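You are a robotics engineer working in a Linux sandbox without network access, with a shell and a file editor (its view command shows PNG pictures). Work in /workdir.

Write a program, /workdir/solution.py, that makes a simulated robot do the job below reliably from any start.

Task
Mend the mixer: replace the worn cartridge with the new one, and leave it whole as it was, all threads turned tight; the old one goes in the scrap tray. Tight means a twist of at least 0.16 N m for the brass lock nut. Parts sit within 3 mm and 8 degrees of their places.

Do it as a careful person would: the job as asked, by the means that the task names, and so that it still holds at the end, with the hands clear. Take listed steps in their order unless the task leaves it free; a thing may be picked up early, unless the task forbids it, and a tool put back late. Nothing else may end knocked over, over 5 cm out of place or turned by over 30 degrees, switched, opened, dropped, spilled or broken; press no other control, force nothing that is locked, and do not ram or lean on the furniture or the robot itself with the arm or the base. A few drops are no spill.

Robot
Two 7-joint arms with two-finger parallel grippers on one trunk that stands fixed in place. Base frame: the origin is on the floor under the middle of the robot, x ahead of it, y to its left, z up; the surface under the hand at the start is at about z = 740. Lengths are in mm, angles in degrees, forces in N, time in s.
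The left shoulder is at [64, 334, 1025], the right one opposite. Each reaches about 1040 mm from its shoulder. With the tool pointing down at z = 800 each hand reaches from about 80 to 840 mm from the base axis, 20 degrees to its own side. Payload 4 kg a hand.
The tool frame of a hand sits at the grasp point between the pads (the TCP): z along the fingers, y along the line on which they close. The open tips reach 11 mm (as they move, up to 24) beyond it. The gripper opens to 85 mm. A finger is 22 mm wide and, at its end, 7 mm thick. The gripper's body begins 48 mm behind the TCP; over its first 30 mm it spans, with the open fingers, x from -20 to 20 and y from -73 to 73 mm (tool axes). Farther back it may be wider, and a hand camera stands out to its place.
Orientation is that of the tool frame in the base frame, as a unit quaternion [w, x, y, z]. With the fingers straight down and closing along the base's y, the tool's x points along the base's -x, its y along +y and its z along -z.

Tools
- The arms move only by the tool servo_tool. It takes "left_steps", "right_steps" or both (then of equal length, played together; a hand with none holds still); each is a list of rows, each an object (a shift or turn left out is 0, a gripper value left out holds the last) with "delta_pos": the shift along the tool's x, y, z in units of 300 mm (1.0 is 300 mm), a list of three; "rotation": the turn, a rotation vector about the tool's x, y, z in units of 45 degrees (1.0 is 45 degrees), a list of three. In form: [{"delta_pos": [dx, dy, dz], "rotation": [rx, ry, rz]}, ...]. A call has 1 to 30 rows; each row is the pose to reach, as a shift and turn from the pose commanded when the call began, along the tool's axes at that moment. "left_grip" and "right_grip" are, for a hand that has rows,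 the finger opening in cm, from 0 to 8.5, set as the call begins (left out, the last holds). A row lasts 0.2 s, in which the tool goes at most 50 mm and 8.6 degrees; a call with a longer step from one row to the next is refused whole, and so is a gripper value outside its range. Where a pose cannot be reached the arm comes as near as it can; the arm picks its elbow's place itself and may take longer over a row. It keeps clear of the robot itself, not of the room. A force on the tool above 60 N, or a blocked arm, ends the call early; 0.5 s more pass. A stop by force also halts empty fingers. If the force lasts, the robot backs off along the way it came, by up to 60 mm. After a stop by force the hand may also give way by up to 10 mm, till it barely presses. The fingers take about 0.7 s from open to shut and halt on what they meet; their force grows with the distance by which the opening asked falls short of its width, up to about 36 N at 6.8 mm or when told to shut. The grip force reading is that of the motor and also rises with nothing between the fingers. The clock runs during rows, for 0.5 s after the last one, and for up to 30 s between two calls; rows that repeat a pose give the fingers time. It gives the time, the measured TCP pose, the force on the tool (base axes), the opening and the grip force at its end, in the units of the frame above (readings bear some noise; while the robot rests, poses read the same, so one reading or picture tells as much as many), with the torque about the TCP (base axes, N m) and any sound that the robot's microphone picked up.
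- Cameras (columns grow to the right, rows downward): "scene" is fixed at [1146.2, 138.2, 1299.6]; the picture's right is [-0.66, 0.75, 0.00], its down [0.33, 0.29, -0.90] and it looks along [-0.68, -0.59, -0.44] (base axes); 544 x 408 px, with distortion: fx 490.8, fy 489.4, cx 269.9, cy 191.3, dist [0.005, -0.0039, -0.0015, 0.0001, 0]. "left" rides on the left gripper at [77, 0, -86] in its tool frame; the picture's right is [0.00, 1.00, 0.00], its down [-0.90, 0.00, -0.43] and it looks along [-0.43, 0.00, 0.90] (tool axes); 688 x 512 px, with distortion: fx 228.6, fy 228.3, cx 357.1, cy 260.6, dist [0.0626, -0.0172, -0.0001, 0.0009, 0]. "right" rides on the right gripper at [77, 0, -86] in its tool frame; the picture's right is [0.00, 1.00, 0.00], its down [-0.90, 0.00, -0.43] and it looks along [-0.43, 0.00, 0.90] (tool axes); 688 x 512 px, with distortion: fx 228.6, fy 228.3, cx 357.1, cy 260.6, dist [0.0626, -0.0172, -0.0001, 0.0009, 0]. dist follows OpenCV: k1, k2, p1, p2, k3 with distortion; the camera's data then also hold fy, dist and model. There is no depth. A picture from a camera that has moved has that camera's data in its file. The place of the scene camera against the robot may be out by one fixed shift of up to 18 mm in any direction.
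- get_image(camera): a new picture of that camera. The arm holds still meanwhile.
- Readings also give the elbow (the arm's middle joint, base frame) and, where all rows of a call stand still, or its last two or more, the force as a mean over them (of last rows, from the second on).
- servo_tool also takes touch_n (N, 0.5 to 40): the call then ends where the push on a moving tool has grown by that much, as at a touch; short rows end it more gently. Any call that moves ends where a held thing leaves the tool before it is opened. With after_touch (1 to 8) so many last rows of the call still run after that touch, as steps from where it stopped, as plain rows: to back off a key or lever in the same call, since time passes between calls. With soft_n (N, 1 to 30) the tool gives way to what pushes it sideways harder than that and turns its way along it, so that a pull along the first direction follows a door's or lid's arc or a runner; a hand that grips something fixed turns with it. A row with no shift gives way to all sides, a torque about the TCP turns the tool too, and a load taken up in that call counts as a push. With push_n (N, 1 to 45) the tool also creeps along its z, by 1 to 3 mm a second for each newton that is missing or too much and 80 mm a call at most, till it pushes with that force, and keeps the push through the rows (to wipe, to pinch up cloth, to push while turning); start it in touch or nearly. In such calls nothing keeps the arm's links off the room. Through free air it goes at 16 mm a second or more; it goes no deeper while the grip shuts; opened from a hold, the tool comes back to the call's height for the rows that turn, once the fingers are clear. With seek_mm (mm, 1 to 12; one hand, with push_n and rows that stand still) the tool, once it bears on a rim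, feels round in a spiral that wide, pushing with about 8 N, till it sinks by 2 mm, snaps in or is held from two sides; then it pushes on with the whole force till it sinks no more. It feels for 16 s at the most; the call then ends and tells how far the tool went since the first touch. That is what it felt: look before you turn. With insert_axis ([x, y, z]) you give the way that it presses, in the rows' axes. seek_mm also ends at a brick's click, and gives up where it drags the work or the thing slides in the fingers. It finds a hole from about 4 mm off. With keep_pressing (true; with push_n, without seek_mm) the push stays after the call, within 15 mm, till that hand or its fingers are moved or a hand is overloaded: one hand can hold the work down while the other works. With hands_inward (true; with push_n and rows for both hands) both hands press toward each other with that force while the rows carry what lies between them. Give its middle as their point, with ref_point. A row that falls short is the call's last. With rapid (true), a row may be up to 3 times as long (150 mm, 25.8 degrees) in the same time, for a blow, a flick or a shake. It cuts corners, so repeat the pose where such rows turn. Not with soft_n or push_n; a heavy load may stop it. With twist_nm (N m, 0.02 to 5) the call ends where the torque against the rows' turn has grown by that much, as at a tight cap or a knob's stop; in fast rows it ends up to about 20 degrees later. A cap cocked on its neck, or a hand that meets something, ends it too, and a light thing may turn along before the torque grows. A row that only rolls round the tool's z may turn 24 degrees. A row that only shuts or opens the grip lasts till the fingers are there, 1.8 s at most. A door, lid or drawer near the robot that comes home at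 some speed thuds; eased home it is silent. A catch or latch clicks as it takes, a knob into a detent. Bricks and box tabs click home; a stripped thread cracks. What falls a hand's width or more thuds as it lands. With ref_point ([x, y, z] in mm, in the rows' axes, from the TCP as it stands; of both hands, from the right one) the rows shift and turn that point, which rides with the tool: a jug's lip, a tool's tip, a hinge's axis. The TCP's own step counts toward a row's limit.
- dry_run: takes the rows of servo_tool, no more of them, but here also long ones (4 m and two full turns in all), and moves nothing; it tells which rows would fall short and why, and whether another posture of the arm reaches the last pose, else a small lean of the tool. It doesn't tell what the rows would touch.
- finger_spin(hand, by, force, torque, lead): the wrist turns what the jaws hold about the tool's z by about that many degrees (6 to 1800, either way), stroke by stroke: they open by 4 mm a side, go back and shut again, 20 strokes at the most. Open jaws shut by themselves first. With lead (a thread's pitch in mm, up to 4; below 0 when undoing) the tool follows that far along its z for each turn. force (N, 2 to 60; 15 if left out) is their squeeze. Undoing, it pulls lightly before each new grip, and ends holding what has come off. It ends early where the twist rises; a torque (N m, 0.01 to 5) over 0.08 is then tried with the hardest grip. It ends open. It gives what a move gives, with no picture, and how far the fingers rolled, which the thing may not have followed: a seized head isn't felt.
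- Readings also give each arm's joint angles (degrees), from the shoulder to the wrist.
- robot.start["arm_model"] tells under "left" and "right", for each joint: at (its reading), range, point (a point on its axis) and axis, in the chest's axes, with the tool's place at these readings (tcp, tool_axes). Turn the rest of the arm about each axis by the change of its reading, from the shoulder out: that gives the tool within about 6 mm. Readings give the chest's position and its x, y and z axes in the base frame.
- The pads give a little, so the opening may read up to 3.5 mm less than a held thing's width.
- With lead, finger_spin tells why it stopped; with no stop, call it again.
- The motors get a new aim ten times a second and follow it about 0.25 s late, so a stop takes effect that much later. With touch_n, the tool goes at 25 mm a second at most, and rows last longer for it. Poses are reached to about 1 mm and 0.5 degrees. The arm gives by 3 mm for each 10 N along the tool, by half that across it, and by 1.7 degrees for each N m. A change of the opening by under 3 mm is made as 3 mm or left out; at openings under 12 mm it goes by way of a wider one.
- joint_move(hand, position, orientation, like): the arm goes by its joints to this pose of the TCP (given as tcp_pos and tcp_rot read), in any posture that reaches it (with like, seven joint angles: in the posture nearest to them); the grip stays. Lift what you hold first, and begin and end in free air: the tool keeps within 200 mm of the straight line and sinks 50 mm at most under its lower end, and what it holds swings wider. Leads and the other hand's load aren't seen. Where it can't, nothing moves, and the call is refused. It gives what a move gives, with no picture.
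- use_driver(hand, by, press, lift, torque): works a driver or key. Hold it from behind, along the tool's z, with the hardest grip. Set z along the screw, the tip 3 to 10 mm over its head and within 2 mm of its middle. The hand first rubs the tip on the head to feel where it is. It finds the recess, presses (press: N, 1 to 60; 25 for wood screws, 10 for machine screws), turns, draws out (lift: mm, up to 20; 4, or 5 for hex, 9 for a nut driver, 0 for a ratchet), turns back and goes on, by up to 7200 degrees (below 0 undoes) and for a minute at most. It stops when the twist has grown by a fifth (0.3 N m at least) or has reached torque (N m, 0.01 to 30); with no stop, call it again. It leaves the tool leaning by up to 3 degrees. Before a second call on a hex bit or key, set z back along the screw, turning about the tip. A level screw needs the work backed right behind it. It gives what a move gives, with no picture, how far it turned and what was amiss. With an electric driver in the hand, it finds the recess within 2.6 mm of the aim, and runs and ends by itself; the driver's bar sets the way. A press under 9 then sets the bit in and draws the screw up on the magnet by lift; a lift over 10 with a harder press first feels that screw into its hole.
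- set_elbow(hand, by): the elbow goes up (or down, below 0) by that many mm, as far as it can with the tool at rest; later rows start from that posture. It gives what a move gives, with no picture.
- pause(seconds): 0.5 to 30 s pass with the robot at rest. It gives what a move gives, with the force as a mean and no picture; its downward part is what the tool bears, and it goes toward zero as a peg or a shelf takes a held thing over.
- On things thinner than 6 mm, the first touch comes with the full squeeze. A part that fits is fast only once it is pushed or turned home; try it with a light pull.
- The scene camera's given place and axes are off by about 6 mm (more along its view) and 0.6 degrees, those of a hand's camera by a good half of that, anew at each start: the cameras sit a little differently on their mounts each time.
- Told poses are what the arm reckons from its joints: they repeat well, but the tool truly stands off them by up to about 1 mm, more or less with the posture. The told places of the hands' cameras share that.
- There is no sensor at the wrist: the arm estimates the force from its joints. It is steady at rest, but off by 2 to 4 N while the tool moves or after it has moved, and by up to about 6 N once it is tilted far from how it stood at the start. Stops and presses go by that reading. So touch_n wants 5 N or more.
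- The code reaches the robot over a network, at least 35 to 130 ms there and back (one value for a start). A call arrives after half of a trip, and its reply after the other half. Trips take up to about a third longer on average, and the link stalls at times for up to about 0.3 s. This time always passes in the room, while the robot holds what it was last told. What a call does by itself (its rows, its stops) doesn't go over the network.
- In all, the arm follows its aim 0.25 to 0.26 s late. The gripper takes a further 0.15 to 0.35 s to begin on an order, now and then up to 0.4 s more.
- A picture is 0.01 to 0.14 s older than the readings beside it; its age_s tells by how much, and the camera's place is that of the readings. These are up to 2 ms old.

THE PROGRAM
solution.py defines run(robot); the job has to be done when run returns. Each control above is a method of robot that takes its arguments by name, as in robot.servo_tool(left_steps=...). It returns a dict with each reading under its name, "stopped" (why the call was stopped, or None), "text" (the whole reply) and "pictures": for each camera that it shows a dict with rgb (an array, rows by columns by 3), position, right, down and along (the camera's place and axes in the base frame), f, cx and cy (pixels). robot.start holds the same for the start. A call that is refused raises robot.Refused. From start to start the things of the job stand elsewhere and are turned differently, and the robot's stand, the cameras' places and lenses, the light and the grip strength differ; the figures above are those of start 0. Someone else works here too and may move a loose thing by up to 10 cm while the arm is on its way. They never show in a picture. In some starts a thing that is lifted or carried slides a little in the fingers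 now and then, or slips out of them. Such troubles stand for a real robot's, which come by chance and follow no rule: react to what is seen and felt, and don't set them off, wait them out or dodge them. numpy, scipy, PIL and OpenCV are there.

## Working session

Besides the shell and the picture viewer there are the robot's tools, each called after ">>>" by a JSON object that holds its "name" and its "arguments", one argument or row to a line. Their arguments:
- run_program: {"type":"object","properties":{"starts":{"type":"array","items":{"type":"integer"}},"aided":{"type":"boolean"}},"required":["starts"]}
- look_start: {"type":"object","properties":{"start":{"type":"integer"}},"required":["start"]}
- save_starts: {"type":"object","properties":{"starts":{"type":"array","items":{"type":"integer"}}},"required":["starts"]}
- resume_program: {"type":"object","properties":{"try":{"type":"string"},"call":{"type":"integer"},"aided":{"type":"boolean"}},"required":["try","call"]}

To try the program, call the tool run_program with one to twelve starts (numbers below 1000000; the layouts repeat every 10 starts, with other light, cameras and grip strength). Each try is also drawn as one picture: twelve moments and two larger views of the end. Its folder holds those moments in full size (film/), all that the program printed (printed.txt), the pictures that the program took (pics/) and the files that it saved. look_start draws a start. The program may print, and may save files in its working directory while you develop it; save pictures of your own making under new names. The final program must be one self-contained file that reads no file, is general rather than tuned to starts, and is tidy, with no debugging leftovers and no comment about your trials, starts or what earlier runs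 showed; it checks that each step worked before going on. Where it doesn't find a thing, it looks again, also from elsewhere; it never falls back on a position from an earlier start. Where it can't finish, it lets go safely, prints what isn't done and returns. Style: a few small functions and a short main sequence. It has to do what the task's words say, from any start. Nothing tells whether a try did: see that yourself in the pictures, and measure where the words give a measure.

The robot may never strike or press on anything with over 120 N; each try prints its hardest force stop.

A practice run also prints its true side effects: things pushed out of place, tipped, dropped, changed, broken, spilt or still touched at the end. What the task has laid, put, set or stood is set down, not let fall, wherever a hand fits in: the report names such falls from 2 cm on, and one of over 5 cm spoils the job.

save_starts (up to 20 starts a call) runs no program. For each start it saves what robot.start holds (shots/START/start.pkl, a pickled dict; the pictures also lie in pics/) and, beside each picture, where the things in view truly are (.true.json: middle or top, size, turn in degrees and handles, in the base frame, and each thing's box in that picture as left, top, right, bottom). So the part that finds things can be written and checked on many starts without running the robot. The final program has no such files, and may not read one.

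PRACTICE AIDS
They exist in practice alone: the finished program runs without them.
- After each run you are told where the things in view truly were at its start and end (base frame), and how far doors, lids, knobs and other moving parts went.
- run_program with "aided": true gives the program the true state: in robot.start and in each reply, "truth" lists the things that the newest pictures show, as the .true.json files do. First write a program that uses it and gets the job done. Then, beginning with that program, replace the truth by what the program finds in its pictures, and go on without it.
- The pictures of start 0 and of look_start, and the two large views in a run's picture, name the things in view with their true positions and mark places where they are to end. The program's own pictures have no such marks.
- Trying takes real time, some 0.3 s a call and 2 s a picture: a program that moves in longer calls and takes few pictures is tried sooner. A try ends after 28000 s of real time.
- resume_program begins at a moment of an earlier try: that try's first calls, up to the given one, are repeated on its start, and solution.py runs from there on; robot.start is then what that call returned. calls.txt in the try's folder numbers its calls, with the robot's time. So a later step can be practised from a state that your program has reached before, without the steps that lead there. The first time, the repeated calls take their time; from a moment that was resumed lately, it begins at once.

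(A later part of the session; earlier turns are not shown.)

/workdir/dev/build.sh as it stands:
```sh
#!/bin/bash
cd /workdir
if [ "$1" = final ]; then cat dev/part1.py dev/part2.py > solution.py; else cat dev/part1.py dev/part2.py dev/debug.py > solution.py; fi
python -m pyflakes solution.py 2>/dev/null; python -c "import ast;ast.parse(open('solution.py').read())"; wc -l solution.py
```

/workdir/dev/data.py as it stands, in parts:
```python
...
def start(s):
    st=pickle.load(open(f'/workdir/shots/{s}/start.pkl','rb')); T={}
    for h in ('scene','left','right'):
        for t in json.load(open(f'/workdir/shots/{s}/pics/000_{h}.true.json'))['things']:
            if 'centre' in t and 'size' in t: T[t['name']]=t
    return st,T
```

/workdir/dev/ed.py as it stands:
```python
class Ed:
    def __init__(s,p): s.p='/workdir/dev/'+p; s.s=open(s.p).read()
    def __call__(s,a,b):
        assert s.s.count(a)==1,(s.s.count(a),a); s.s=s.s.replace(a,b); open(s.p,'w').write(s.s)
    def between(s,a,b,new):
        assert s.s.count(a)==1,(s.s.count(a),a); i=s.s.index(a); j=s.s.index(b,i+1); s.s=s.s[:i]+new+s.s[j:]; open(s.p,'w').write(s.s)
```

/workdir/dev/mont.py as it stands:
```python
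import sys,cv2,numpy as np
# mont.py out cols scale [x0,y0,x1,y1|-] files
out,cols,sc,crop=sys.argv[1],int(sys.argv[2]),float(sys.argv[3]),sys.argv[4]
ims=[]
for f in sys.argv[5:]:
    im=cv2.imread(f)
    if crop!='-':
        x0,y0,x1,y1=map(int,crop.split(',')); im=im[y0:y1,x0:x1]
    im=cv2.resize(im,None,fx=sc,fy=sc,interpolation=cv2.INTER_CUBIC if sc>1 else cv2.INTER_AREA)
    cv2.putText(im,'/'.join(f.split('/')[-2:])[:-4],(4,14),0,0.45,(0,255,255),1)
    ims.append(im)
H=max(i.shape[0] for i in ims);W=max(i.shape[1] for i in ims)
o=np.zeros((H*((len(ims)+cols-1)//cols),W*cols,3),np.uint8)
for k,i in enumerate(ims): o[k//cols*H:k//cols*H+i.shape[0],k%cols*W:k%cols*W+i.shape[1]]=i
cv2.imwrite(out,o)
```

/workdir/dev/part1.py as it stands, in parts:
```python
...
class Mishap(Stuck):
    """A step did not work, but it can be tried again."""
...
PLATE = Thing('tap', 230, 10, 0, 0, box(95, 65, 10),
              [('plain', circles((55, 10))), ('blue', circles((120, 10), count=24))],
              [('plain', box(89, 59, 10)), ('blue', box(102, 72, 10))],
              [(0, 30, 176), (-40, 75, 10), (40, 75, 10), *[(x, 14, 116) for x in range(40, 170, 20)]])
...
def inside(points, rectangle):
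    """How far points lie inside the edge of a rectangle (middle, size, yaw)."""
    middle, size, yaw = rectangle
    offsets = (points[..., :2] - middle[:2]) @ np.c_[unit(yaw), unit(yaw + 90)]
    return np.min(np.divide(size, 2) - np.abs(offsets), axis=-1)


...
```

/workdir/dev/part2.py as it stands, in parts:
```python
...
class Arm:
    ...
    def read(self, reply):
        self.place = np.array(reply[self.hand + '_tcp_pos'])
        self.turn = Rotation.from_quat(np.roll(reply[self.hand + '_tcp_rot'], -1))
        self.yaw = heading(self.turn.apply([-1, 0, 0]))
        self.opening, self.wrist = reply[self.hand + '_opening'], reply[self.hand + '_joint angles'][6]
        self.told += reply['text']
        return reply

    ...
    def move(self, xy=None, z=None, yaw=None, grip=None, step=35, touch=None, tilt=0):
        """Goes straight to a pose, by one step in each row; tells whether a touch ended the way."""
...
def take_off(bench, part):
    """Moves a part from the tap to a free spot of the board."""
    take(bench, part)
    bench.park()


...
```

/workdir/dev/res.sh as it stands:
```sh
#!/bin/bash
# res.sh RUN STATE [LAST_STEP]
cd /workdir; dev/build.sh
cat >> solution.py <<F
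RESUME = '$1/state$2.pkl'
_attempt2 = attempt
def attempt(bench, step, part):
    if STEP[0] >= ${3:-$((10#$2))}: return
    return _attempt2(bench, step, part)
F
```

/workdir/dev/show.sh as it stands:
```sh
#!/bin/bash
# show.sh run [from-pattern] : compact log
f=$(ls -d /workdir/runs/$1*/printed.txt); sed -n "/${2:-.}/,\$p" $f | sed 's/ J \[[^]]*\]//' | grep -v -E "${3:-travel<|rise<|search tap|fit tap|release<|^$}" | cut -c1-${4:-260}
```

```bash
cd /workdir; for s in 60 62 65 67 68 69 71 74; do echo "#### $s"; grep -E "^(INJECT|Trying|Given|The |Trace)|Error|TRUE.*tilt (9|8|18|17|[1-7][0-9])|roll_clear.*open 0" runs/037_start$s/printed.txt | cut -c1-110 | sed 's/^\[.*roll_clear.*/roll/' | uniq | head -24; done
```

```text
#### 60
INJECT drop of lock nut at [ 645.6 -404.7  977.2]
Trying again: the lock nut is not in the fingers.
INJECT drop of worn cartridge at [ 571.9 -428.8  978.2]
Trying again: the worn cartridge is not in the fingers.
The mixer is mended.
#### 62
INJECT drop of new cartridge at [479.6  92.9 976.7]
Trying again: the new cartridge is not in the fingers.
        TRUE new cartridge [424.0, 120.0, 770.0] yaw -101.0 tilt 108 [737.0, 804.0]
Trying again: the new cartridge is not in the fingers.
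        TRUE new cartridge [409.0, 119.0, 768.0] yaw -99.0 tilt 90 [748.0, 789.0]
roll
        TRUE new cartridge [409.0, 134.0, 769.0] yaw -99.0 tilt 90 [745.0, 792.0]
roll
        TRUE new cartridge [405.0, 112.0, 768.0] yaw -99.0 tilt 90 [748.0, 789.0]
roll
        TRUE new cartridge [404.0, 100.0, 769.0] yaw -99.0 tilt 90 [744.0, 793.0]
roll
        TRUE new cartridge [407.0, 121.0, 769.0] yaw -99.0 tilt 90 [746.0, 791.0]
roll
        TRUE new cartridge [409.0, 137.0, 768.0] yaw -98.0 tilt 90 [747.0, 790.0]
INJECT drop of thrust ring at [570.1  60.2 977.3]
Trying again: the thrust ring is not in the fingers.
Trying again: the fingers met something on their way to the thrust ring.
Trying again: the lever is not in the fingers.
The mixer is mended.
#### 65
INJECT drop of new cartridge at [642.1 -72.3 977.9]
Trying again: the new cartridge is not in the fingers.
Trying again: the left hand did not get where it was sent.
INJECT drop of lock nut at [578.  236.5 977. ]
Trying again: the lock nut is not in the fingers.
The mixer is mended.
#### 67
INJECT drop of thrust ring at [590.9 169.7 978.1]
Trying again: the thrust ring is not in the fingers.
INJECT drop of new cartridge at [599.4  -4.9 978.7]
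Trying again: the new cartridge is not in the fingers.
        TRUE new cartridge [521.0, -47.0, 768.0] yaw -165.0 tilt 90 [749.0, 788.0]
roll
        TRUE new cartridge [507.0, -51.0, 769.0] yaw -165.0 tilt 90 [744.0, 793.0]
roll
        TRUE new cartridge [494.0, -54.0, 769.0] yaw 14.0 tilt 90 [748.0, 789.0]
roll
        TRUE new cartridge [513.0, -50.0, 769.0] yaw -166.0 tilt 90 [744.0, 793.0]
roll
        TRUE new cartridge [532.0, -45.0, 769.0] yaw -166.0 tilt 90 [745.0, 792.0]
The mixer is mended.
#### 68
INJECT drop of thrust ring at [664.  324.5 977.2]
Trying again: the thrust ring is not in the fingers.
INJECT drop of worn cartridge at [694.7 122.  978.7]
Trying again: the worn cartridge is not in the fingers.
        TRUE new cartridge [704.0, -32.0, 769.0] yaw -178.0 tilt 90 [744.0, 793.0]
        TRUE worn cartridge [630.0, 21.0, 768.0] yaw -14.0 tilt 90 [745.0, 792.0]
roll
Trying again: the fingers met something on their way to the new cartridge.
        TRUE new cartridge [702.0, -32.0, 769.0] yaw -178.0 tilt 90 [744.0, 793.0]
roll
Trying again: the fingers met something on their way to the new cartridge.
        TRUE new cartridge [708.0, -32.0, 769.0] yaw -179.0 tilt 90 [746.0, 791.0]
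roll
Trying again: the new cartridge is not in the fingers.
        TRUE new cartridge [695.0, -16.0, 769.0] yaw 163.0 tilt 90 [744.0, 793.0]
Given up: the new cartridge was not found on the board within reach.
#### 69
INJECT drop of worn cartridge at [ 645.2 -363.4  977.4]
Trying again: the worn cartridge is not in the fingers.
        TRUE worn cartridge [601.0, -466.0, 769.0] yaw -172.0 tilt 90 [746.0, 791.0]
roll
        TRUE worn cartridge [608.0, -466.0, 768.0] yaw -162.0 tilt 90 [744.0, 793.0]
INJECT drop of thrust ring at [ 647.4 -472.2  977.9]
Trying again: the thrust ring is not in the fingers.
        TRUE thrust ring [650.0, -466.0, 762.0] yaw 147.0 tilt 25 [748.0, 777.0]
        TRUE thrust ring [673.0, -347.0, 965.0] yaw 117.0 tilt 25 [950.0, 979.0]
        TRUE new cartridge [651.0, -242.0, 768.0] yaw -84.0 tilt 90 [747.0, 790.0]
Trying again: the thrust ring did not go to its seat.
Given up: the thrust ring did not go to its seat.
#### 71
INJECT drop of lock nut at [474.9 294.8 977.9]
Trying again: the lock nut is not in the fingers.
Trying again: the worn cartridge is not in the fingers.
INJECT drop of worn cartridge at [516.2  39.8 977.1]
Trying again: the worn cartridge is not in the fingers.
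        TRUE worn cartridge [573.0, 43.0, 769.0] yaw -27.0 tilt 90 [744.0, 793.0]
The mixer is mended.
#### 74
        TRUE tap lever [415.0, 226.0, 760.0] yaw -93.0 tilt 9 [738.0, 783.0]
INJECT drop of thrust ring at [479.1 204.8 977.8]
Trying again: the thrust ring is not in the fingers.
        TRUE thrust ring [443.0, 224.0, 762.0] yaw 48.0 tilt 23 [748.0, 776.0]
Trying again: the fingers met something on their way to the thrust ring.
Given up: the fingers met something on their way to the thrust ring.
```

```bash
cd /workdir; X='search|fit |^$|rest<|roll<|rise<|travel<|release|look v|lift_off'; dev/show.sh 037_start68 'step 8' "$X" 150 | head -44; echo; dev/show.sh 037_start74 'INJECT' "$X" 150 | head -18; echo; grep -B4 "did not get where" runs/037_start65/printed.txt | cut -c1-300
```

```text
=== [429] step 8 after call 187: put_on new cartridge
      . spot new cartridge-lying [697.9 -38.4 750.8  64.4] 0.65 ERR [-6.1 -6.4  6.8] tilt 90.0 (3.6s)
      . spot new cartridge-lying [684.1 -36.6 750.8  90.3] 0.78 ERR [-19.9  -4.6   6.8] tilt 90.0 (2.1s)
      . spot new cartridge-lying [686.9 -38.3 750.8  93.6] 0.80 ERR [-17.1  -6.3   6.8] tilt 90.0 (2.2s)
      . spot worn cartridge [601.7 -92.8 754.8 -96.3] 0.99 ERR [-5.3  0.2 -0.2] tilt 0.0 (2.0s)
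[470.5] feel<new r [674.1 -41.  863.9] yaw -176.3 F [-0.1  0.   1.9] T -0.08 open 0.0 {'touch_n': 6.5}  
[474.7] feel<new r [674.  -41.  798.2] yaw -176.3 F [ 0.  -0.2  1.4] T 0.03 open 0.0 {'touch_n': 6.5}  
      . feel -inf 
[476.8] roll_clear<pick r [674.1 -40.7 977.7] yaw -176.3 F [ 0.2  0.6 -1.6] T 0.01 open 0.0   
[488.0] lift<pick r [675.2 -43.4 833. ] yaw -86.2 F [0.5 0.6 1.2] T -0.10 open 56.8 {'touch_n': 10}  
[490.6] lift<pick r [680.  -43.1 803.1] yaw -86.3 F [1.4 0.5 2.2] T -0.05 open 57.2 {'touch_n': 10} STOP row 10 (right hand): TOUCH 
Trying again: the fingers met something on their way to the new cartridge.
[493.5]  r [680.3 -42.9 862.5] yaw -86.3 F [-1.  -0.6 -1.1] T -0.08 open 56.8   
        TRUE new cartridge [702.0, -32.0, 769.0] yaw -178.0 tilt 90 [744.0, 793.0]
      . spot new cartridge-lying [702.9 -22.  750.8 271.6] 0.93 ERR [ 0.9 10.   6.8] tilt 90.0 (2.7s)
      . spot new cartridge-lying [700.2 -42.3 750.8  62.6] 0.60 ERR [ -1.8 -10.3   6.8] tilt 90.0 (3.5s)
      . spot new cartridge-lying [691.7 -46.6 750.8  95.5] 0.75 ERR [-10.3 -14.6   6.8] tilt 90.0 (2.4s)
      . spot worn cartridge [605.9 -97.1 754.8 171.2] 0.98 ERR [-1.1 -4.1 -0.2] tilt 0.0 (2.3s)
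[552.0] feel<new r [677.9 -49.9 864. ] yaw -174.3 F [0.3 1.1 0.9] T 0.11 open 0.0 {'touch_n': 6.5}  
[556.3] feel<new r [678.1 -50.1 797.3] yaw -174.3 F [-0.1  0.2  0.7] T 0.12 open 0.0 {'touch_n': 6.5}  
      . feel -inf 
[558.4] roll_clear<pick r [677.9 -49.9 978.8] yaw -174.3 F [-0.2  0.  -0.3] T 0.00 open 0.0   
[569.8] lift<pick r [678.9 -52.6 833.4] yaw -84.7 F [-0.7  0.1  1.9] T 0.14 open 57.2 {'touch_n': 10}  
[572.5] lift<pick r [684.6 -52.1 803.1] yaw -84.9 F [-0.8 -0.2  2.3] T 0.00 open 57.2 {'touch_n': 10} STOP row 10 (right hand): TOUCH 
Trying again: the fingers met something on their way to the new cartridge.
[575.3]  r [684.3 -51.7 862.6] yaw -84.9 F [0.3 0.2 0. ] T -0.09 open 57.2   
        TRUE new cartridge [708.0, -32.0, 769.0] yaw -179.0 tilt 90 [746.0, 791.0]
      . spot new cartridge-lying [714.  -17.5 750.8 270.3] 0.93 ERR [ 6.  14.5  4.8] tilt 90.0 (2.0s)
      . spot new cartridge-lying [700.9 -41.7 750.8  62.7] 0.61 ERR [-7.1 -9.7  4.8] tilt 90.0 (2.8s)
      . spot new cartridge-lying [720.6 -45.3 750.8  84.7] 0.76 ERR [ 12.6 -13.3   4.8] tilt 90.0 (2.5s)
      . spot new cartridge [721.3   3.2 750.8 114.2] 0.71 ERR [13.3 35.2  4.8] tilt 90.0 (2.1s)
      . spot new cartridge None 0.00  (1.9s)
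      . spot new cartridge None 0.00  (2.3s)
      . spot new cartridge-lying [711.2 -21.7 750.8 270.5] 0.93 ERR [ 3.2 10.3  4.8] tilt 90.0 (3.0s)
      . spot new cartridge None 0.00  (1.9s)
      . spot new cartridge-lying [707.8 -15.7 750.8 271.5] 0.85 ERR [-0.2 16.3  4.8] tilt 90.0 (2.7s)
      . spot new cartridge [697.4 -42.5 750.8 -65.7] 0.79 ERR [-10.6 -10.5   4.8] tilt 90.0 (2.7s)
      . spot new cartridge-lying [706.4 -44.7 750.8  72.2] 0.79 ERR [ -1.6 -12.7   4.8] tilt 90.0 (1.7s)
      . spot worn cartridge [605.9 -97.2 754.8 168.8] 0.99 ERR [-1.1 -4.2 -0.2] tilt 0.0 (1.3s)
[700.7] feel<new r [678.5 -51.5 861.7] yaw 162.5 F [0.1 0.  1.5] T 0.07 open 0.0 {'touch_n': 6.5}  
[704.8] feel<new r [679.  -51.2 797.9] yaw 162.5 F [1.1 0.7 0. ] T -0.08 open 0.0 {'touch_n': 6.5}  
      . feel -inf 
[706.8] roll_clear<pick r [679.  -50.9 978. ] yaw 162.5 F [ 0.6 -1.8  0.7] T 0.03 open 0.0   
[718.0] lift<pick r [680.6 -56.2 833.3] yaw -107.8 F [0.8 0.5 1.6] T 0.15 open 57.6 {'touch_n': 10}  

INJECT drop of thrust ring at [479.1 204.8 977.8]
Trying again: the thrust ring is not in the fingers.
        TRUE thrust ring [443.0, 224.0, 762.0] yaw 48.0 tilt 23 [748.0, 776.0]
      . spot thrust ring [438.9 224.9 750.7 171.8] 0.82 ERR [-4.1  0.9  2.7] tilt 23.0 (1.3s)
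      . spot thrust ring [442.1 225.5 750.7 100.7] 0.95 ERR [-0.9  1.5  2.7] tilt 23.0 
[253.8] lift<pick l [441.7 225.2 834.6] yaw 30.1 F [-0.1  1.  -1. ] T 0.25 open 55.6 {'touch_n': 10}  
[256.9] lift<pick l [442.8 225.9 786.7] yaw 30.1 F [-0.5  1.6  0.6] T 0.02 open 55.6 {'touch_n': 10} STOP row 12 (left hand): TOUCH 
Trying again: the fingers met something on their way to the thrust ring.
[259.6]  l [441.9 225.9 846.6] yaw 30.1 F [ 1.   2.1 -1.1] T 0.03 open 55.6   
      . spot thrust ring [439.5 224.6 750.7 173.2] 0.86 ERR [-3.5  0.6  2.7] tilt 23.0 
[277.0] lift<pick l [439.2 224.3 834.3] yaw 30.1 F [ 0.8  1.7 -1.8] T 0.17 open 55.6 {'touch_n': 10}  
[279.9] lift<pick l [439.6 224.4 786.7] yaw 30.1 F [0.2 1.5 1.7] T 0.01 open 55.6 {'touch_n': 10} STOP row 12 (left hand): TOUCH 
Trying again: the fingers met something on their way to the thrust ring.
[282.7]  l [439.3 224.5 847. ] yaw 30.1 F [-0.2  0.9 -1.3] T -0.04 open 55.6   
      . spot thrust ring [ 439.5  223.1  750.7 -115.7] 0.71 ERR [-3.5 -0.9  2.7] tilt 23.0 
      . spot thrust ring [443.6 224.1 750.7  18.7] 0.96 ERR [0.6 0.1 2.7] tilt 23.0 
[308.6] lift<pick l [443.6 224.5 834.8] yaw 30.5 F [ 0.9  1.4 -1.3] T 0.13 open 55.6 {'touch_n': 10}  
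[311.7] lift<pick l [443.6 224.5 786.8] yaw 30.5 F [1.1 1.  0.6] T 0.08 open 55.6 {'touch_n': 10} STOP row 12 (left hand): TOUCH 

      . feel 9.9 
[385.4] insert<put_on l [621.4  81.7 906.6] yaw 89.9 F [-2.1 -1.7  6.9] T 0.00 open 34.4 J [ 30  48  15  60 -12  73  73] {'push_n': 10, 'seek_mm': 5}  ['the left tool went since the first touch: [0.6, 1.4, -0.4]']
[387.0] release<put_on l [621.5  81.8 906.7] yaw 89.9 F [-0.8 -0.1 -1.3] T -0.01 open 55.5 J [ 30  48  15  60 -12  73  73] {'left_grip': 5.5}  
[388.3] put_on l [621.3  83.  971.3] yaw 89.8 F [-1.4 -1.1 -0.3] T -0.18 open 55.5 J [ 30  46  15  51 -10  84  72]   
Trying again: the left hand did not get where it was sent.
```

```bash
cd /workdir; grep -A30 "step 8" runs/037_start68/printed.txt | grep "look\|search\|fit" | cut -c1-170 | head -20; f=$(grep -A200 "step 8" runs/037_start68/printed.txt | grep -o "look v[0-9a-z_]*" | head -6 | sed 's/look /runs\/037_start68\//; s/$/.png/'); python dev/mont.py pics/m.png 3 1.4 207,130,507,370 $f
```

```text
[435.6] look v029_locate_pick
      . search new cartridge r450 [ 692.   -40.3  750.8 -103.4] 0.54 ERR [-12.   -8.3   6.8] tilt 90.0 
      . search new cartridge-lying r450 [694.  -40.3 750.8  63. ] 0.71 ERR [-10.   -8.3   6.8] tilt 90.0 (1.8s)
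      . fit new cartridge-lying [697.9 -38.4 750.8  64.4] from [694.  -40.3 750.8  63. ] c 0.39 ERR [-6.1 -6.4  6.8] tilt 90.0 
[448.7] look v030_inspect_locate
      . search new cartridge r150 [687.9   5.6 750.8  10.7] 0.36 ERR [-16.1  37.6   6.8] tilt 90.0 
      . search new cartridge-lying r150 [693.9 -40.4 750.8  81. ] 0.84 ERR [-10.1  -8.4   6.8] tilt 90.0 (1.1s)
      . fit new cartridge-lying [684.1 -36.6 750.8  90.3] from [693.9 -40.4 750.8  81. ] c 0.38 ERR [-19.9  -4.6   6.8] tilt 90.0 
[452.6] look v031_inspect_locate
      . search new cartridge r150 [706.1   9.4 750.8  20.6] 0.44 ERR [ 2.1 41.4  6.8] tilt 90.0 
      . search new cartridge-lying r150 [694.1 -40.6 750.8  78. ] 0.86 ERR [-9.9 -8.6  6.8] tilt 90.0 (1.2s)
      . fit new cartridge-lying [686.9 -38.3 750.8  93.6] from [694.1 -40.6 750.8  78. ] c 0.39 ERR [-17.1  -6.3   6.8] tilt 90.0 
      . search worn cartridge r60 [601.2 -89.2 754.8 -96.3] 0.99 ERR [-5.8  3.8 -0.2] tilt 0.0 
      . fit new cartridge [601.7 -92.8 754.8 -96.3] from [601.2 -89.2 754.8 -96.3] c 0.73 ERR [-5.3  0.2 -0.2] tilt 0.0 
      . search worn cartridge-lying r60 [ 645.2 -101.2  754.8  201. ] 0.74 ERR [38.2 -8.2 -0.2] tilt 0.0 (1.0s)
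      . fit worn cartridge-lying [ 646.9 -113.1  754.8  193. ] from [ 645.2 -101.2  754.8  201. ] c 0.40 ERR [ 39.9 -20.1  -0.2] tilt 0.0 
```

View /workdir/pics/m.png

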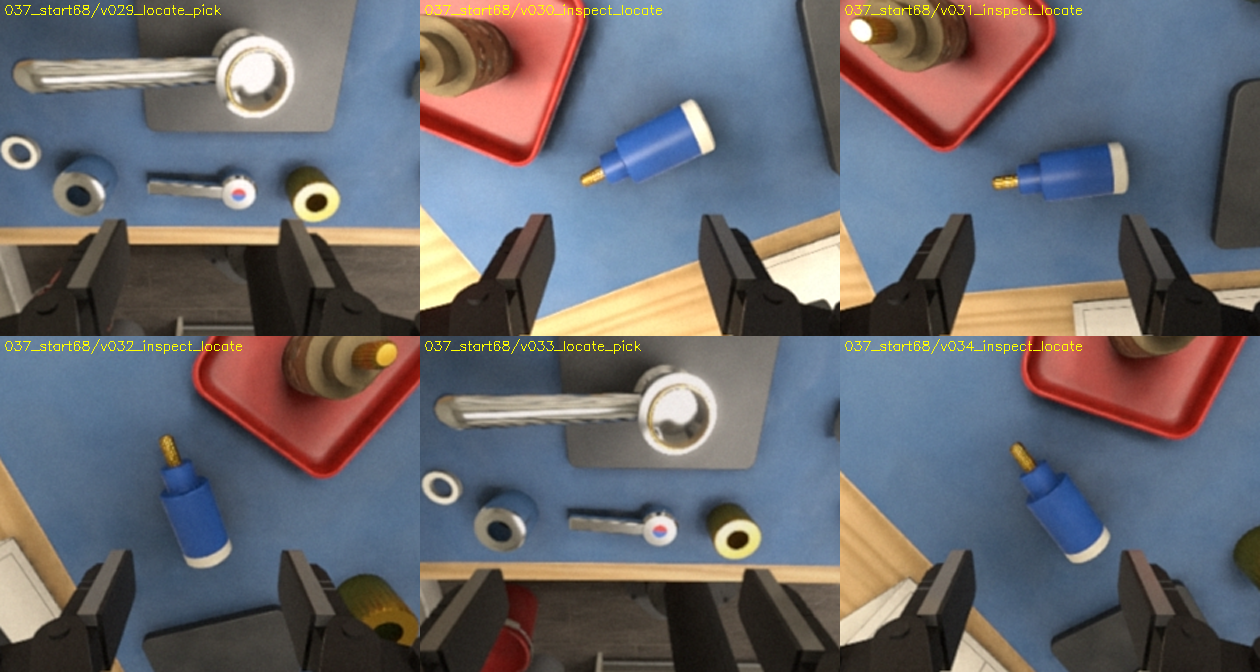

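```bash
cd /workdir; python - <<'E'
import glob,re,json,numpy as np
n=0
for f in sorted(glob.glob('runs/0[123]*/printed.txt')):
    T=open(f).read()
    if 'step 1 ' not in T: continue
    n+=1
    head=T.split('INJECT')[0]
    for name in ('new cartridge','scrap tray','mixer tap body'):
        L=[(m.start(),json.loads(m.group(1)),m.group(2)) for m in re.finditer(r'TRUE '+name+r' (\[.*?\]) yaw (\S+)',head)]
        for (i,a,ya),(j,b,yb) in zip(L,L[1:]):
            if abs(a[2]-b[2])<3 and np.hypot(a[0]-b[0],a[1]-b[1])>8 and a[2]<815:
                step=re.findall(r'=== .*?: (.*)',head[:j])
                print(f.split('/')[1],name,a,ya,'->',b,yb,step[-1:] )
                break
print(n)
E
```

```text
020_start25 new cartridge [667.0, -71.0, 796.0] -177.0 -> [590.0, -78.0, 796.0] -177.0 ['put_on new cartridge']
020_start28 mixer tap body [721.0, 217.0, 809.0] -90.0 -> [701.0, 230.0, 809.0] -85.0 ['take_off lock nut']
024_start25 new cartridge [667.0, -71.0, 796.0] -177.0 -> [590.0, -79.0, 796.0] -177.0 ['put_on new cartridge']
025_start33 new cartridge [576.0, -145.0, 796.0] 130.0 -> [566.0, -146.0, 796.0] 126.0 ['put_on new cartridge']
025_start35 new cartridge [667.0, -71.0, 796.0] -177.0 -> [591.0, -80.0, 796.0] -177.0 ['put_on new cartridge']
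47
```

```bash
cd /workdir; python - <<'E'
import glob,re,json,numpy as np
for f in sorted(glob.glob('runs/0[123]*/printed.txt')):
    T=open(f).read()
    if 'step 1 ' not in T: continue
    head=T.split('INJECT')[0]
    for name in ('tap lever','chrome shroud','brass lock nut','thrust ring','worn cartridge'):
        L=[(m.start(),json.loads(m.group(1)),m.group(2)) for m in re.finditer(r'TRUE '+name+r' (\[.*?\]) yaw (\S+)',head)]
        for (i,a,ya),(j,b,yb) in zip(L,L[1:]):
            if abs(a[2]-b[2])<3 and np.hypot(a[0]-b[0],a[1]-b[1])>8 and a[2]<805:
                step=re.findall(r'=== .*?: (.*)',head[:j])
                print(f.split('/')[1],name,a,ya,'->',b,yb,step[-1:], 'grasps between', head[i:j].count('grasp<pick')+head[i:j].count('grasp<lift '))
E
grep -n "TRUE new" runs/025_start33/printed.txt | head -4;  dev/show.sh 025_start33 'put_on new' 'search|fit |^$' 150 | head -14
```

```text
020_start28 tap lever [644.0, 251.0, 763.0] 103.0 -> [597.0, 220.0, 763.0] -100.0 ['take_off lever'] grasps between 1
024_start23 brass lock nut [461.0, -130.0, 772.0] 55.0 -> [446.0, -131.0, 772.0] 57.0 ['put_on lock nut'] grasps between 3
1:        TRUE new cartridge [576.0, -145.0, 796.0] yaw 130.0 tilt 0 [751.0, 842.0]
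257:        TRUE new cartridge [566.0, -146.0, 796.0] yaw 126.0 tilt 0 [751.0, 842.0]
281:        TRUE new cartridge [572.0, 28.0, 956.0] yaw 126.0 tilt 1 [911.0, 1002.0]
292:        TRUE new cartridge [571.0, 30.0, 872.0] yaw 127.0 tilt 0 [827.0, 918.0]
=== [283] step 7 after call 133: put_on new cartridge
[284.9] rise<travel r [ 546.3 -271.   977.7] yaw 90.4 F [-0.3  0.2 -0.8] T -0.25 open 57.6   
[286.6] travel<hover r [ 573.  -145.5  977.5] yaw 90.4 F [-0.6 -0.3 -0.1] T -0.19 open 57.6 {'right_grip': 5.7}  
[287.9] travel<hover r [ 573.1 -145.7  886.2] yaw 90.4 F [-1.1  0.9  0.3] T -0.05 open 57.6   
[287.9] look v025_locate_pick
[289.4] travel<pick r [ 576.6 -143.1  886.2] yaw 90.4 F [-0.8  0.7  0.3] T -0.15 open 57.6   
[293.0] pick<take r [ 576.7 -142.9  817.8] yaw 90.4 F [-0.4  0.9  0.3] T 0.06 open 57.6 {'touch_n': 10}  
[294.9] grasp<pick r [ 576.7 -143.2  817.6] yaw 90.5 F [-0.7  1.  -0.1] T -0.05 open 34.9 {'right_grip': 0.0}  
[296.2] pick<take r [ 577.  -143.7  848.1] yaw 90.4 F [-1.3  0.7 -0.4] T -0.25 open 20.4  STOP row 4 (right hand): the held thing left the tool; the c
Trying again: the new cartridge is not in the fingers.
[297.8] release r [ 576.7 -143.7  848. ] yaw 90.4 F [-1.3  0.7 -0.4] T -0.25 open 55.3 {'right_grip': 5.5}  
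[299.8]  r [ 577.2 -143.6  908.3] yaw 90.4 F [-0.5  1.2 -1.4] T -0.26 open 55.3   
[300.7] travel<hover r [ 577.  -143.   886.7] yaw 90.4 F [-0.3  0.8 -0.8] T -0.11 open 58.5 {'right_grip': 5.7}  
[300.7] look v026_locate_pick
```

```bash
cd /workdir/dev; cat > e17.py <<'E'
from ed import Ed
e = Ed('part2.py')
e("""        if arm.move(z=pose[2] + part.hold, step=5, touch=10):
            raise Mishap(f'the fingers met something on their way to the {part.name}')
""", """        if arm.move(z=pose[2] + part.hold, step=5, touch=10):
            if arm.place[2] > pose[2] + part.hold + PLATE.height + 3:
                raise Mishap(f'the fingers met something on their way to the {part.name}')
            arm.move(z=arm.place[2] + 2)  # a fingertip stands on the foot plate
""")
e('''    """Puts a part in its place on the tap and makes it fast."""
''', '''    """Puts a part in its place on the tap and makes it fast."""
    if part.name not in bench.places:  # it has slipped, and may lie askew
        take_off(bench, part)
''')
e("""        fits = ((inside(ours, self.board) - ours[..., 2]).min(axis=1) > 12) & (lack < 20) & ours_reaches & (other_reaches | (not shared))
""", """        on_board = (inside(ours, self.board) - ours[..., 2]).min(axis=1) > 12
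        fits = on_board & (lack < 20) & ours_reaches & (other_reaches | (not shared))
""")
e = Ed('part1.py')
e("""        edges += strips + [np.c_[x + 0 * up, radius * across, axis + radius * up, 1 + 0 * up, 0 * up, 0 * up] for x in (low, high)]
""", """        ends = [np.c_[x + 0 * up, radius * across, axis + radius * up, 1 + 0 * up, 0 * up, 0 * up] for x in (low, high)]
        edges += strips + ends
""")
E
python e17.py; cd /workdir; for r in 037_start74 037_start69; do t=$(grep -A1 "INJECT drop of thrust" runs/$r/printed.txt | tail -1 | sed 's/^\[\([0-9.]*\)\].*/\1/'); grep -A2 " $t s" runs/$r/calls.txt | tr '\n' ';'; echo; done; dev/res.sh 037_start74 05
```

```text
106 223.5 s servo_tool;107 224.7 s servo_tool;108 226.6 s servo_tool;
205 451.1 s servo_tool;206 452.1 s servo_tool;207 457.1 s servo_tool;
1122 solution.py
```

>>> {"name": "resume_program", "arguments": {
  "try": "037_start74",
  "call": 107,
  "aided": true
}}

```text
start 74: the program ran to its end; ended at 367 s after 61 calls; force stops 0; side effects: none; picture: runs/038_start74/film.png
truly, at the start (base frame, mm): new cartridge middle [357.0, -45.0, 796.0], turned -102.0 degrees; tap lever middle [521.0, 218.0, 913.0], turned -90.0 degrees; chrome shroud middle [521.0, 180.0, 877.0], turned -90.0 degrees; scrap tray top [496.0, -120.0, 755.0], turned 90.0 degrees; mixer tap body middle [521.0, 217.0, 809.0], turned -90.0 degrees; blue work board middle [476.0, 210.0, 745.0], turned -90.0 degrees; scrap tray middle [496.0, -120.0, 763.0], turned -90.0 degrees
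truly, at the end (base frame, mm): new cartridge middle [357.0, -45.0, 796.0], turned -102.0 degrees; thrust ring middle [437.0, 236.0, 755.0], turned 22.0 degrees; tap lever middle [407.0, 209.0, 763.0], turned -76.0 degrees; brass lock nut middle [402.0, 90.0, 772.0], turned -118.0 degrees; chrome shroud middle [402.0, 340.0, 775.0], turned -90.0 degrees; worn cartridge middle [521.0, 180.0, 872.0], turned -90.0 degrees; scrap tray top [496.0, -120.0, 755.0], turned 90.0 degrees
```

```bash
cd /workdir; X='search|fit |^$|rest<|roll<|rise<|travel<|release|look v|lift_off'; dev/show.sh 038_start74 'step 5' "$X" 150 | head -18; dev/res.sh 037_start69 09; echo 'RESUME_FIX = lambda b: b.places.pop(RING.name)' >> solution.py
```

```text
=== [0] step 5 after call 0: take_off thrust ring
        TRUE thrust ring [443.0, 224.0, 762.0] yaw 48.0 tilt 23 [748.0, 776.0]
      . spot thrust ring [439.1 224.9 750.7 171.4] 0.82 ERR [-3.9  0.9  2.7] tilt 23.0 (1.3s)
      . spot thrust ring [443.4 224.7 750.7  31.8] 0.97 ERR [0.4 0.7 2.7] tilt 23.0 
[253.4] lift<pick l [443.3 224.3 834.6] yaw 30.4 F [ 1.3  1.8 -1.3] T 0.19 open 55.6 {'touch_n': 10}  
[256.4] lift<pick l [443.6 224.2 787.1] yaw 30.4 F [-0.5  1.4  1.2] T 0.01 open 55.6 {'touch_n': 10} STOP row 12 (left hand): TOUCH 
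[257.4] lift<pick l [442.6 224.1 788.9] yaw 30.4 F [ 0.1  1.4 -1.4] T 0.02 open 55.6   
[259.0] grasp<lift l [442.8 223.7 789.7] yaw 30.5 F [-2.1  1.3  4.5] T 0.12 open 6.3 {'left_grip': 0.0}  
Trying again: the thrust ring is not in the fingers.
[262.3]  l [442.3 224.3 849.1] yaw 30.6 F [ 1.   0.5 -1.9] T -0.03 open 55.3   
        TRUE thrust ring [445.0, 241.0, 763.0] yaw 26.0 tilt 25 [749.0, 776.0]
        TRUE tap lever [412.0, 211.0, 763.0] yaw -82.0 tilt 0 [751.0, 776.0]
      . spot thrust ring [444.2 242.1 750.7 100.5] 0.98 ERR [-0.8  1.1  1.7] tilt 25.0 
      . spot thrust ring [ 442.1  239.9  750.7 -165.1] 0.83 ERR [-2.9 -1.1  1.7] tilt 25.0 
[279.8] lift<pick l [441.6 240.3 834.4] yaw 120.2 F [0.6 2.4 0.3] T 0.05 open 58.4 {'touch_n': 10}  
[282.7] lift<pick l [442.3 240.1 790.6] yaw 120.3 F [-1.2  0.5  2.2] T 0.02 open 56.3 {'touch_n': 10} STOP row 12 (left hand): TOUCH 
Trying again: the fingers met something on their way to the thrust ring.
[285.4]  l [442.5 239.3 849.9] yaw 120.3 F [-1.   1.2 -0.3] T -0.12 open 56.0   
1122 solution.py
```

>>> {"name": "resume_program", "arguments": {
  "try": "037_start69",
  "call": 206,
  "aided": true
}}

```text
start 69: the program ran to its end; ended at 527 s after 40 calls; force stops 0; side effects: none; picture: runs/039_start69/film.png
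truly, at the start (base frame, mm): new cartridge middle [549.0, -289.0, 796.0], turned -134.0 degrees; tap lever middle [699.0, -320.0, 913.0], turned -135.0 degrees; chrome shroud middle [672.0, -347.0, 877.0], turned -135.0 degrees; scrap tray top [501.0, -448.0, 755.0], turned 41.0 degrees; scrap tray middle [501.0, -448.0, 763.0], turned -139.0 degrees
truly, at the end (base frame, mm): new cartridge middle [673.0, -348.0, 872.0], turned -135.0 degrees; thrust ring middle [673.0, -347.0, 887.0], turned 113.0 degrees; tap lever middle [670.0, -181.0, 763.0], turned -135.0 degrees; brass lock nut middle [375.0, -438.0, 772.0], turned 158.0 degrees; chrome shroud middle [502.0, -587.0, 775.0], turned -135.0 degrees; worn cartridge middle [505.0, -448.0, 800.0], turned -126.0 degrees; scrap tray top [501.0, -448.0, 755.0], turned 41.0 degrees; scrap tray middle [501.0, -448.0, 763.0], turned -139.0 degrees
```

```bash
cd /workdir; X='search|fit |^$|rest<|roll<|rise<|travel<|release|look v|lift_off'; dev/show.sh 039_start69 'step 9' "$X" 150 | head -28; dev/build.sh final; sed -n '/^class Bench/,$p' solution.py | sed -n '150,330p'
```

```text
=== [0] step 9 after call 0: put_on thrust ring
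        TRUE thrust ring [650.0, -466.0, 762.0] yaw 147.0 tilt 25 [748.0, 777.0]
      . spot thrust ring [ 649.8 -470.8  750.6 -119.4] 0.87 ERR [-0.2 -4.8  2.6] tilt 25.0 (1.2s)
      . spot thrust ring [ 650.7 -464.3  750.6   74.5] 0.81 ERR [0.7 1.7 2.6] tilt 25.0 
[481.0] lift<pick r [ 651.  -464.7  775.3] yaw 75.5 F [-0.6  0.7  1.2] T 0.18 open 55.6 {'touch_n': 10}  
[482.8] grasp<lift r [ 650.9 -464.6  775.3] yaw 75.5 F [-0.7  0.7  1.2] T 0.18 open 34.8 {'right_grip': 0.0}  
[484.2] lift<pick r [ 650.4 -464.4  805.7] yaw 75.5 F [ 0.1  0.7 -1.7] T -0.23 open 34.8   
      . free_spot thrust ring [ 583.2 -257.6  750.6   45.4] 
[492.9] feel<new r [ 583.9 -257.4  775. ] yaw 45.0 F [0.6 0.9 1.2] T 0.12 open 34.8 {'touch_n': 6.5} STOP row 10 (right hand): TOUCH 
      . feel -0.6 
[495.4] set_down<park r [ 583.6 -257.5  804.9] yaw 45.0 F [-1.1  0.  -1. ] T 0.00 open 55.6   
        TRUE thrust ring [585.0, -257.0, 755.0] yaw 113.0 tilt 0 [751.0, 760.0]
      . spot thrust ring [ 584.5 -256.9  750.6   44.9] 0.94 ERR [-0.5  0.1 -0.4] tilt 0.0 
      . spot thrust ring [ 584.5 -256.8  750.6   44.8] 0.98 ERR [-0.5  0.2 -0.4] tilt 0.0 
[500.7] lift<pick r [ 583.9 -256.8  775.6] yaw 45.5 F [-1.9  0.6  1.1] T 0.21 open 55.6 {'touch_n': 10}  
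[502.4] grasp<lift r [ 584.1 -256.9  775.8] yaw 45.5 F [-1.9  0.7  0.6] T 0.19 open 34.8 {'right_grip': 0.0}  
[503.8] lift<pick r [ 584.4 -256.8  805.1] yaw 45.5 F [-2.  -0.3 -1.5] T -0.11 open 34.8   
        TRUE thrust ring [674.0, -347.0, 958.0] yaw 113.0 tilt 1 [953.0, 963.0]
[513.7] feel<new r [ 673.  -347.5  907.4] yaw 45.6 F [-1.9 -1.6  2.1] T 0.26 open 34.8 {'touch_n': 6.5} STOP row 20 (right hand): TOUCH 
      . feel 0.0 
[516.5] put_on r [ 673.1 -347.8  977.2] yaw 45.6 F [-1.8 -0.5  0.5] T -0.07 open 54.9   
        TRUE thrust ring [673.0, -347.0, 887.0] yaw 113.0 tilt 0 [883.0, 892.0]
      . on_tap thrust ring True 0.66 
The mixer is mended.
                                                                                                                                                      
1028 solution.py
        if part is LEVER:
            pose = self.see_lever()
            return apart(pose, self.tap) < 5 and abs(wrap(pose[3] - self.tap[3] - self.lever_set)) < 4
        pose = np.r_[self.tap[:2], self.floor + part.seat, self.arm.yaw]
        return view.match(part.rings[:1], pose[None])[0] > (0.35 if part is RING else 0.65)

    def spot(self, view, thing, centre, radius, shunned=()):
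        """Searches a view for a thing on the board, notes where and how it seems to lie, and returns its score."""
        others = [] if thing is TRAY else self.bodies(thing, TRAY)
        taken = np.vstack([self.tap[:2], *[other[:, :2] for other in others], *[place[:2] for place in shunned]])
        tap = placed(SIGHT_BLOCKS, self.tap[None])[0]

        def allowed(poses):
            poses[:, 2] = self.floor if thing is TRAY else self.ground(poses)
            away = np.linalg.norm(poses[:, None, :2] - taken, axis=2).min(axis=1) > 25
            poses = poses[away & (inside(poses, self.board) > (5 if form.fallen else -25))]
            return poses[view.sees_past(tap, 25, poses[:, :3] + [0, 0, form.height])]
        self.places.pop(thing.name, None)
        best = found = 0
        for form in [thing, *[form for form in FALLEN if form.name == thing.name]]:
            pose, score = view.search(form, [*centre[:2], self.floor], radius, allowed)
            score -= 0.06 * form.fallen
            if score > 0.6:
                pose = view.fit(form.edges, pose, [2, 2, 0, 3 * bool(form.marks)])
                merit = score + view.contrast(form.edges, pose[None], 1)[0]
                if merit > best:
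                    self.places[thing.name], self.forms[thing.name], best, found = pose, form, merit, score
        return found

    def bodies(self, *but):
        """The cylinders that cover each loose thing but the given ones."""
        return [discs(self.forms[name], pose) for name, pose in self.places.items() if all(name != one.name for one in but)]

    def obstacles(self, but):
        """Cylinders that cover the tap, the other loose things, and whatever may stand behind the board."""
        (centre, size, _), across = self.board, unit(self.tap[3] + 90)
        behind = centre + across * np.sign(across @ centre) * (min(size) / 2 + 50 + 5000)
        return np.vstack([discs(PLATE, self.tap), *self.bodies(but), [*behind, 5000, self.floor + TRAVEL]])

    def clear_yaw(self, part, pose):
        """The yaw that leaves the hand most room when it holds a part at a pose."""
        arm, hand, things = self.arm, upright_hand(part), self.obstacles(but=part)

        def worth(yaw):
            askew = abs(aligned(yaw - self.tap[3], 0))
            return room(hand, [*pose[:2], pose[2] + part.hold, yaw], things) - askew / 15 - abs(arm.turn_to(yaw, pose)) / 100
        play = np.arange(-30, 31, 15) * (part is LEVER)
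        yaws = pose[3] + np.r_[play, play + 180] if part.marks else self.tap[3] + np.arange(0, 360, 15)
        return max((yaw for yaw in yaws if arm.allows(yaw, pose)), key=worth)

    def free_spot(self, part, yaw, shared=False, shunned=()):
        """A pose on the board near the tap with room for a part and the hand; if shared, for either hand."""
        steps = np.arange(-450, 451, 10)
        spots = self.tap[:2] + np.array(np.meshgrid(steps, steps)).reshape(2, -1).T
        ours = discs(part, np.array([0, 0, 0, yaw])) + np.c_[spots, 0 * spots][:, None]
        things = np.vstack([self.obstacles(but=part), *[discs(part, pose) for pose in shunned]])
        lack = (np.where(things[:, 3] > self.floor + 60, 75, 30) - gaps(ours, things)).max(axis=(1, 2)).clip(0)
        ours_reaches, other_reaches = (np.array([arm.reaches(spot, self.floor + TRAVEL) for spot in spots])
                                       for arm in (self.arm, self.other(self.arm)))
        on_board = (inside(ours, self.board) - ours[..., 2]).min(axis=1) > 12
        fits = on_board & (lack < 20) & ours_reaches & (other_reaches | (not shared))
        if not fits.any():
            raise Stuck(f'there is no room for the {part.name}')
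        cost = np.linalg.norm(spots - self.tap[:2], axis=1) + 15 * lack + 60 * other_reaches
        return np.r_[spots[fits][cost[fits].argmin()], self.floor, yaw]

    def tipping_spot(self):
        """A pose on the board, sideways to the arm, at which the hand has room to lean forward and back."""
        arm, things = self.arm, self.obstacles(but=self.arm.held)
        poses = (np.r_[arm.shoulder[:2] + far * unit(azimuth), self.floor, azimuth + arm.side * twist]
                 for twist in (90, 110, 130, 270, 250, 230) for far in range(340, 670, 15) for azimuth in range(-90, 91, 2))
        poses = [pose for pose in poses if inside(pose, self.board) > 35 and arm.can_lean(pose)]
        rooms = [min(room(LEANING_HAND, pose, things), inside(pose, self.board) - 35) for pose in poses]
        if max(rooms, default=-np.inf) < -10:
            raise Stuck(f'there is no room to stand the {arm.held.name} up')
        return poses[np.argmax(rooms)]

    def hover(self, thing, pose, arm, turn):
        """Takes a hand over a thing's supposed place: the given hand if it reaches, else the other."""
        held = self.arm.held
        z = pose[2] + thing.height + (held.hold + 28 if held else 45)
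        arm = arm if arm.reaches(pose, z) else self.other(arm)
        if not arm.reaches(pose, z):
            return False
        self.use(arm)
        part = held or (WORN if thing is TRAY else self.forms[thing.name])
        yaw = arm.azimuth(pose) + np.clip(arm.twist(self.clear_yaw(part, pose) + turn + 90 * part.fallen, pose), *TWIST)
        if room(upright_hand(part), [*pose[:2], z, yaw], self.obstacles(but=part)) < 0:
            z = self.floor + TRAVEL
        self.travel(pose, z, yaw, None if held else part.width + 22)
        return True

    def inspect(self, thing, arm, shunned):
        """Whether a thing is where it is supposed to be, or near there, seen from right above and from several sides."""
        turns, guess = [70 * self.retries + turn for turn in (0, 120, 240)], self.places[thing.name]
        for _ in range(5):
            if not turns or not self.hover(thing, guess, arm, turns[0]):
                break
            score = self.spot(self.arm.look(), thing, guess, 150, shunned)
            if score and apart(self.places[thing.name], guess) > 12:
                guess = self.places[thing.name]
            elif score > self.forms[thing.name].needs:
                return True
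            else:
                turns.pop(0)
        shunned.append(guess)
        return False

    def locate(self, thing, arm):
        """Finds a thing on the board and makes sure of it from close by; ends with a hand over it."""
        centre, size, yaw = self.board
        stations = [centre + share * max(size) * unit(yaw + 90 * (size[1] > size[0])) for share in (0, -0.3, 0.3)]
        for turn in (90, 0, 180):
            shunned = []
            for station in stations:
                if thing.name in self.places and self.inspect(thing, arm, shunned):
                    return self.places[thing.name]
                if not self.arm.held and not self.arm.reaches(station, self.floor + TRAVEL):
                    self.switch(min(self.arms, key=lambda one: apart(one.shoulder, station)))
                yaw = self.tap[3] + (turn if self.arm.allows(self.tap[3] + turn, station) else 90)
                self.travel(station, self.floor + TRAVEL + 20, yaw)
                self.spot(self.arm.look(), thing, station, 450, shunned)
        raise Stuck(f'the {thing.name} was not found on the board within reach')

    def pick(self, part, arm):
        """Picks a part off the board; one that has fallen over is first rolled clear and stood up."""
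        top = 0
        for _ in range(12):
            pose, form = self.locate(part, arm), self.forms[part.name]
            if form.fallen and part.height < part.width:  # the ends of a short part look alike
                pose[3] = aligned(pose[3], top)
            if form.fallen and form.marks and self.roll_clear(form, pose):
                continue
            self.lift(form, pose)
            if not form.fallen:
                return
            top = self.tip_over(backward=abs(self.held_turn) > 90)
        raise Stuck(f'the {part.name} could not be stood up')

    def lift(self, part, pose):
        """Grips the part that the hand is over, and raises it a little."""
        arm, yaw = self.arm, self.clear_yaw(part, pose)
        self.travel(pose, arm.aim[2] if abs(wrap(yaw - arm.aim_yaw)) < 20 else self.floor + TRAVEL, yaw)
        if arm.move(z=pose[2] + part.hold, step=5, touch=10):
            if arm.place[2] > pose[2] + part.hold + PLATE.height + 3:
                raise Mishap(f'the fingers met something on their way to the {part.name}')
            arm.move(z=arm.place[2] + 2)  # a fingertip stands on the foot plate
        arm.grasp(part)
        arm.move(z=arm.aim[2] + 30, step=10)
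        self.held_turn = wrap(pose[3] - arm.yaw)
        del self.places[part.name]

    def way_out(self, part, pose):
        """The direction across a lying part in which it has to be rolled to make room for the fingers, or none."""
        for other in PARTS:
            known = self.places.get(other.name, pose)
            if 0 < apart(known, pose) < 130 and not self.spot(self.arm.view, other, known, 60):
                self.places[other.name] = known
        hand, things, across = upright_hand(part), self.obstacles(but=part), unit(pose[3] + 90)

        def worth(shift):
            place = pose + [*shift * across, 0, 0]
            grip = [*place[:2], place[2] + part.hold, self.clear_yaw(part, place)]
            return min(room(hand, grip, things), inside(place, self.board) - 20, 0) - abs(shift) / 10
        return np.sign(max(range(-60, 61, 20), key=worth)) * across

    def roll_clear(self, part, pose):
        """Rolls a lying part a little under the fingertips, if it has to be; tells whether it was."""
        arm, way, top = self.arm, self.way_out(part, pose), pose[2] + part.height + TIPS
        if not way.any():
            return False
        yaw = max((yaw for yaw in (pose[3] + 90, pose[3] - 90) if arm.allows(yaw, pose)),
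                  key=lambda yaw: room(upright_hand(part), [*pose[:2], top, yaw], self.obstacles(but=part)))
        self.travel(pose[:2] - 8 * way, self.floor + TRAVEL, yaw, grip=0)
        touched = abs(arm.feel(top)) < 8
        if touched:
            arm.move(z=arm.place[2] - 2)
            arm.move(pose[:2] + 28 * way, step=4)
            self.places[part.name] = pose + [*18 * way, 0, 0]
        arm.move(z=self.floor + TRAVEL)
        arm.release(part.width + 22)
```

```bash
cd /workdir; X='search|fit |^$|rest<|roll<|rise<|travel<|release|look v|lift_off|touch_n.: 10.  $'; dev/show.sh 038_start74 'step 5' "$X" 140 | tail -n +17 | head -34; python dev/mont.py pics/m.png 3 1.4 207,130,507,370 $(ls runs/038_start74/v*inspect*.png | sed -n '1p;3p;$p')
```

```text
      . spot thrust ring [442.4 238.7 750.7 -95.6] 0.82 ERR [-2.6 -2.3  1.7] tilt 25.0 
[303.2] lift<pick l [443.6 239.9 790.9] yaw -59.7 F [0.5 1.7 2.3] T 0.16 open 56.0 {'touch_n': 10} STOP row 11 (left hand): TOUCH 
Trying again: the fingers met something on their way to the thrust ring.
[306.1]  l [442.  238.4 850.9] yaw -59.7 F [ 0.6  0.7 -0.8] T 0.05 open 56.0   
      . spot thrust ring [443.4 241.2 750.7 151.2] 0.91 ERR [-1.6  0.2  1.7] tilt 25.0 
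[323.8] lift<pick l [444.1 241.  789.6] yaw 120.5 F [ 0.6  1.5 -0.3] T 0.09 open 56.0 {'touch_n': 10} STOP row 12 (left hand): TOUCH 
Trying again: the fingers met something on their way to the thrust ring.
[326.8]  l [443.3 240.1 849.4] yaw 120.0 F [ 0.2  1.4 -1.3] T 0.00 open 56.0   
        TRUE tap lever [410.0, 209.0, 763.0] yaw -82.0 tilt 0 [751.0, 776.0]
      . spot thrust ring [445.3 241.  750.7  41.8] 0.99 ERR [0.3 0.  1.7] tilt 26.0 
[344.3] lift<pick l [445.2 241.  788.6] yaw 120.1 F [-0.7  1.4 -0.5] T 0.10 open 56.0 {'touch_n': 10} STOP row 12 (left hand): TOUCH 
[345.3] lift<pick l [444.7 240.9 790.8] yaw 120.1 F [ 0.4  1.8 -1. ] T 0.07 open 56.0   
[346.6] grasp<lift l [444.7 240.9 790.9] yaw 120.1 F [ 0.4  1.7 -1.1] T 0.07 open 0.0 {'left_grip': 0.0}  
Trying again: the thrust ring is not in the fingers.
[350.2]  l [444.8 241.4 850.9] yaw 120.1 F [ 0.1  0.9 -1.4] T 0.00 open 55.3   
        TRUE thrust ring [437.0, 236.0, 755.0] yaw 22.0 tilt 0 [751.0, 760.0]
        TRUE tap lever [407.0, 209.0, 763.0] yaw -76.0 tilt 0 [751.0, 776.0]
      . spot thrust ring [437.4 236.  750.7 120.5] 0.96 ERR [ 0.4 -0.  -0.3] tilt 0.0 
[362.8] lift<pick l [438.9 236.2 791.1] yaw 120.4 F [0.8 2.3 2.4] T 0.03 open 56.0 {'touch_n': 10} STOP row 11 (left hand): TOUCH 
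Given up: the fingers met something on their way to the thrust ring.
Not done: take_off thrust ring.
Not done: take worn cartridge.
Not done: scrap worn cartridge.
Not done: put_on new cartridge.
Not done: put_on thrust ring.
Not done: put_on lock nut.
Not done: put_on shroud.
Not done: put_on lever.
                                                                                                                                            
```

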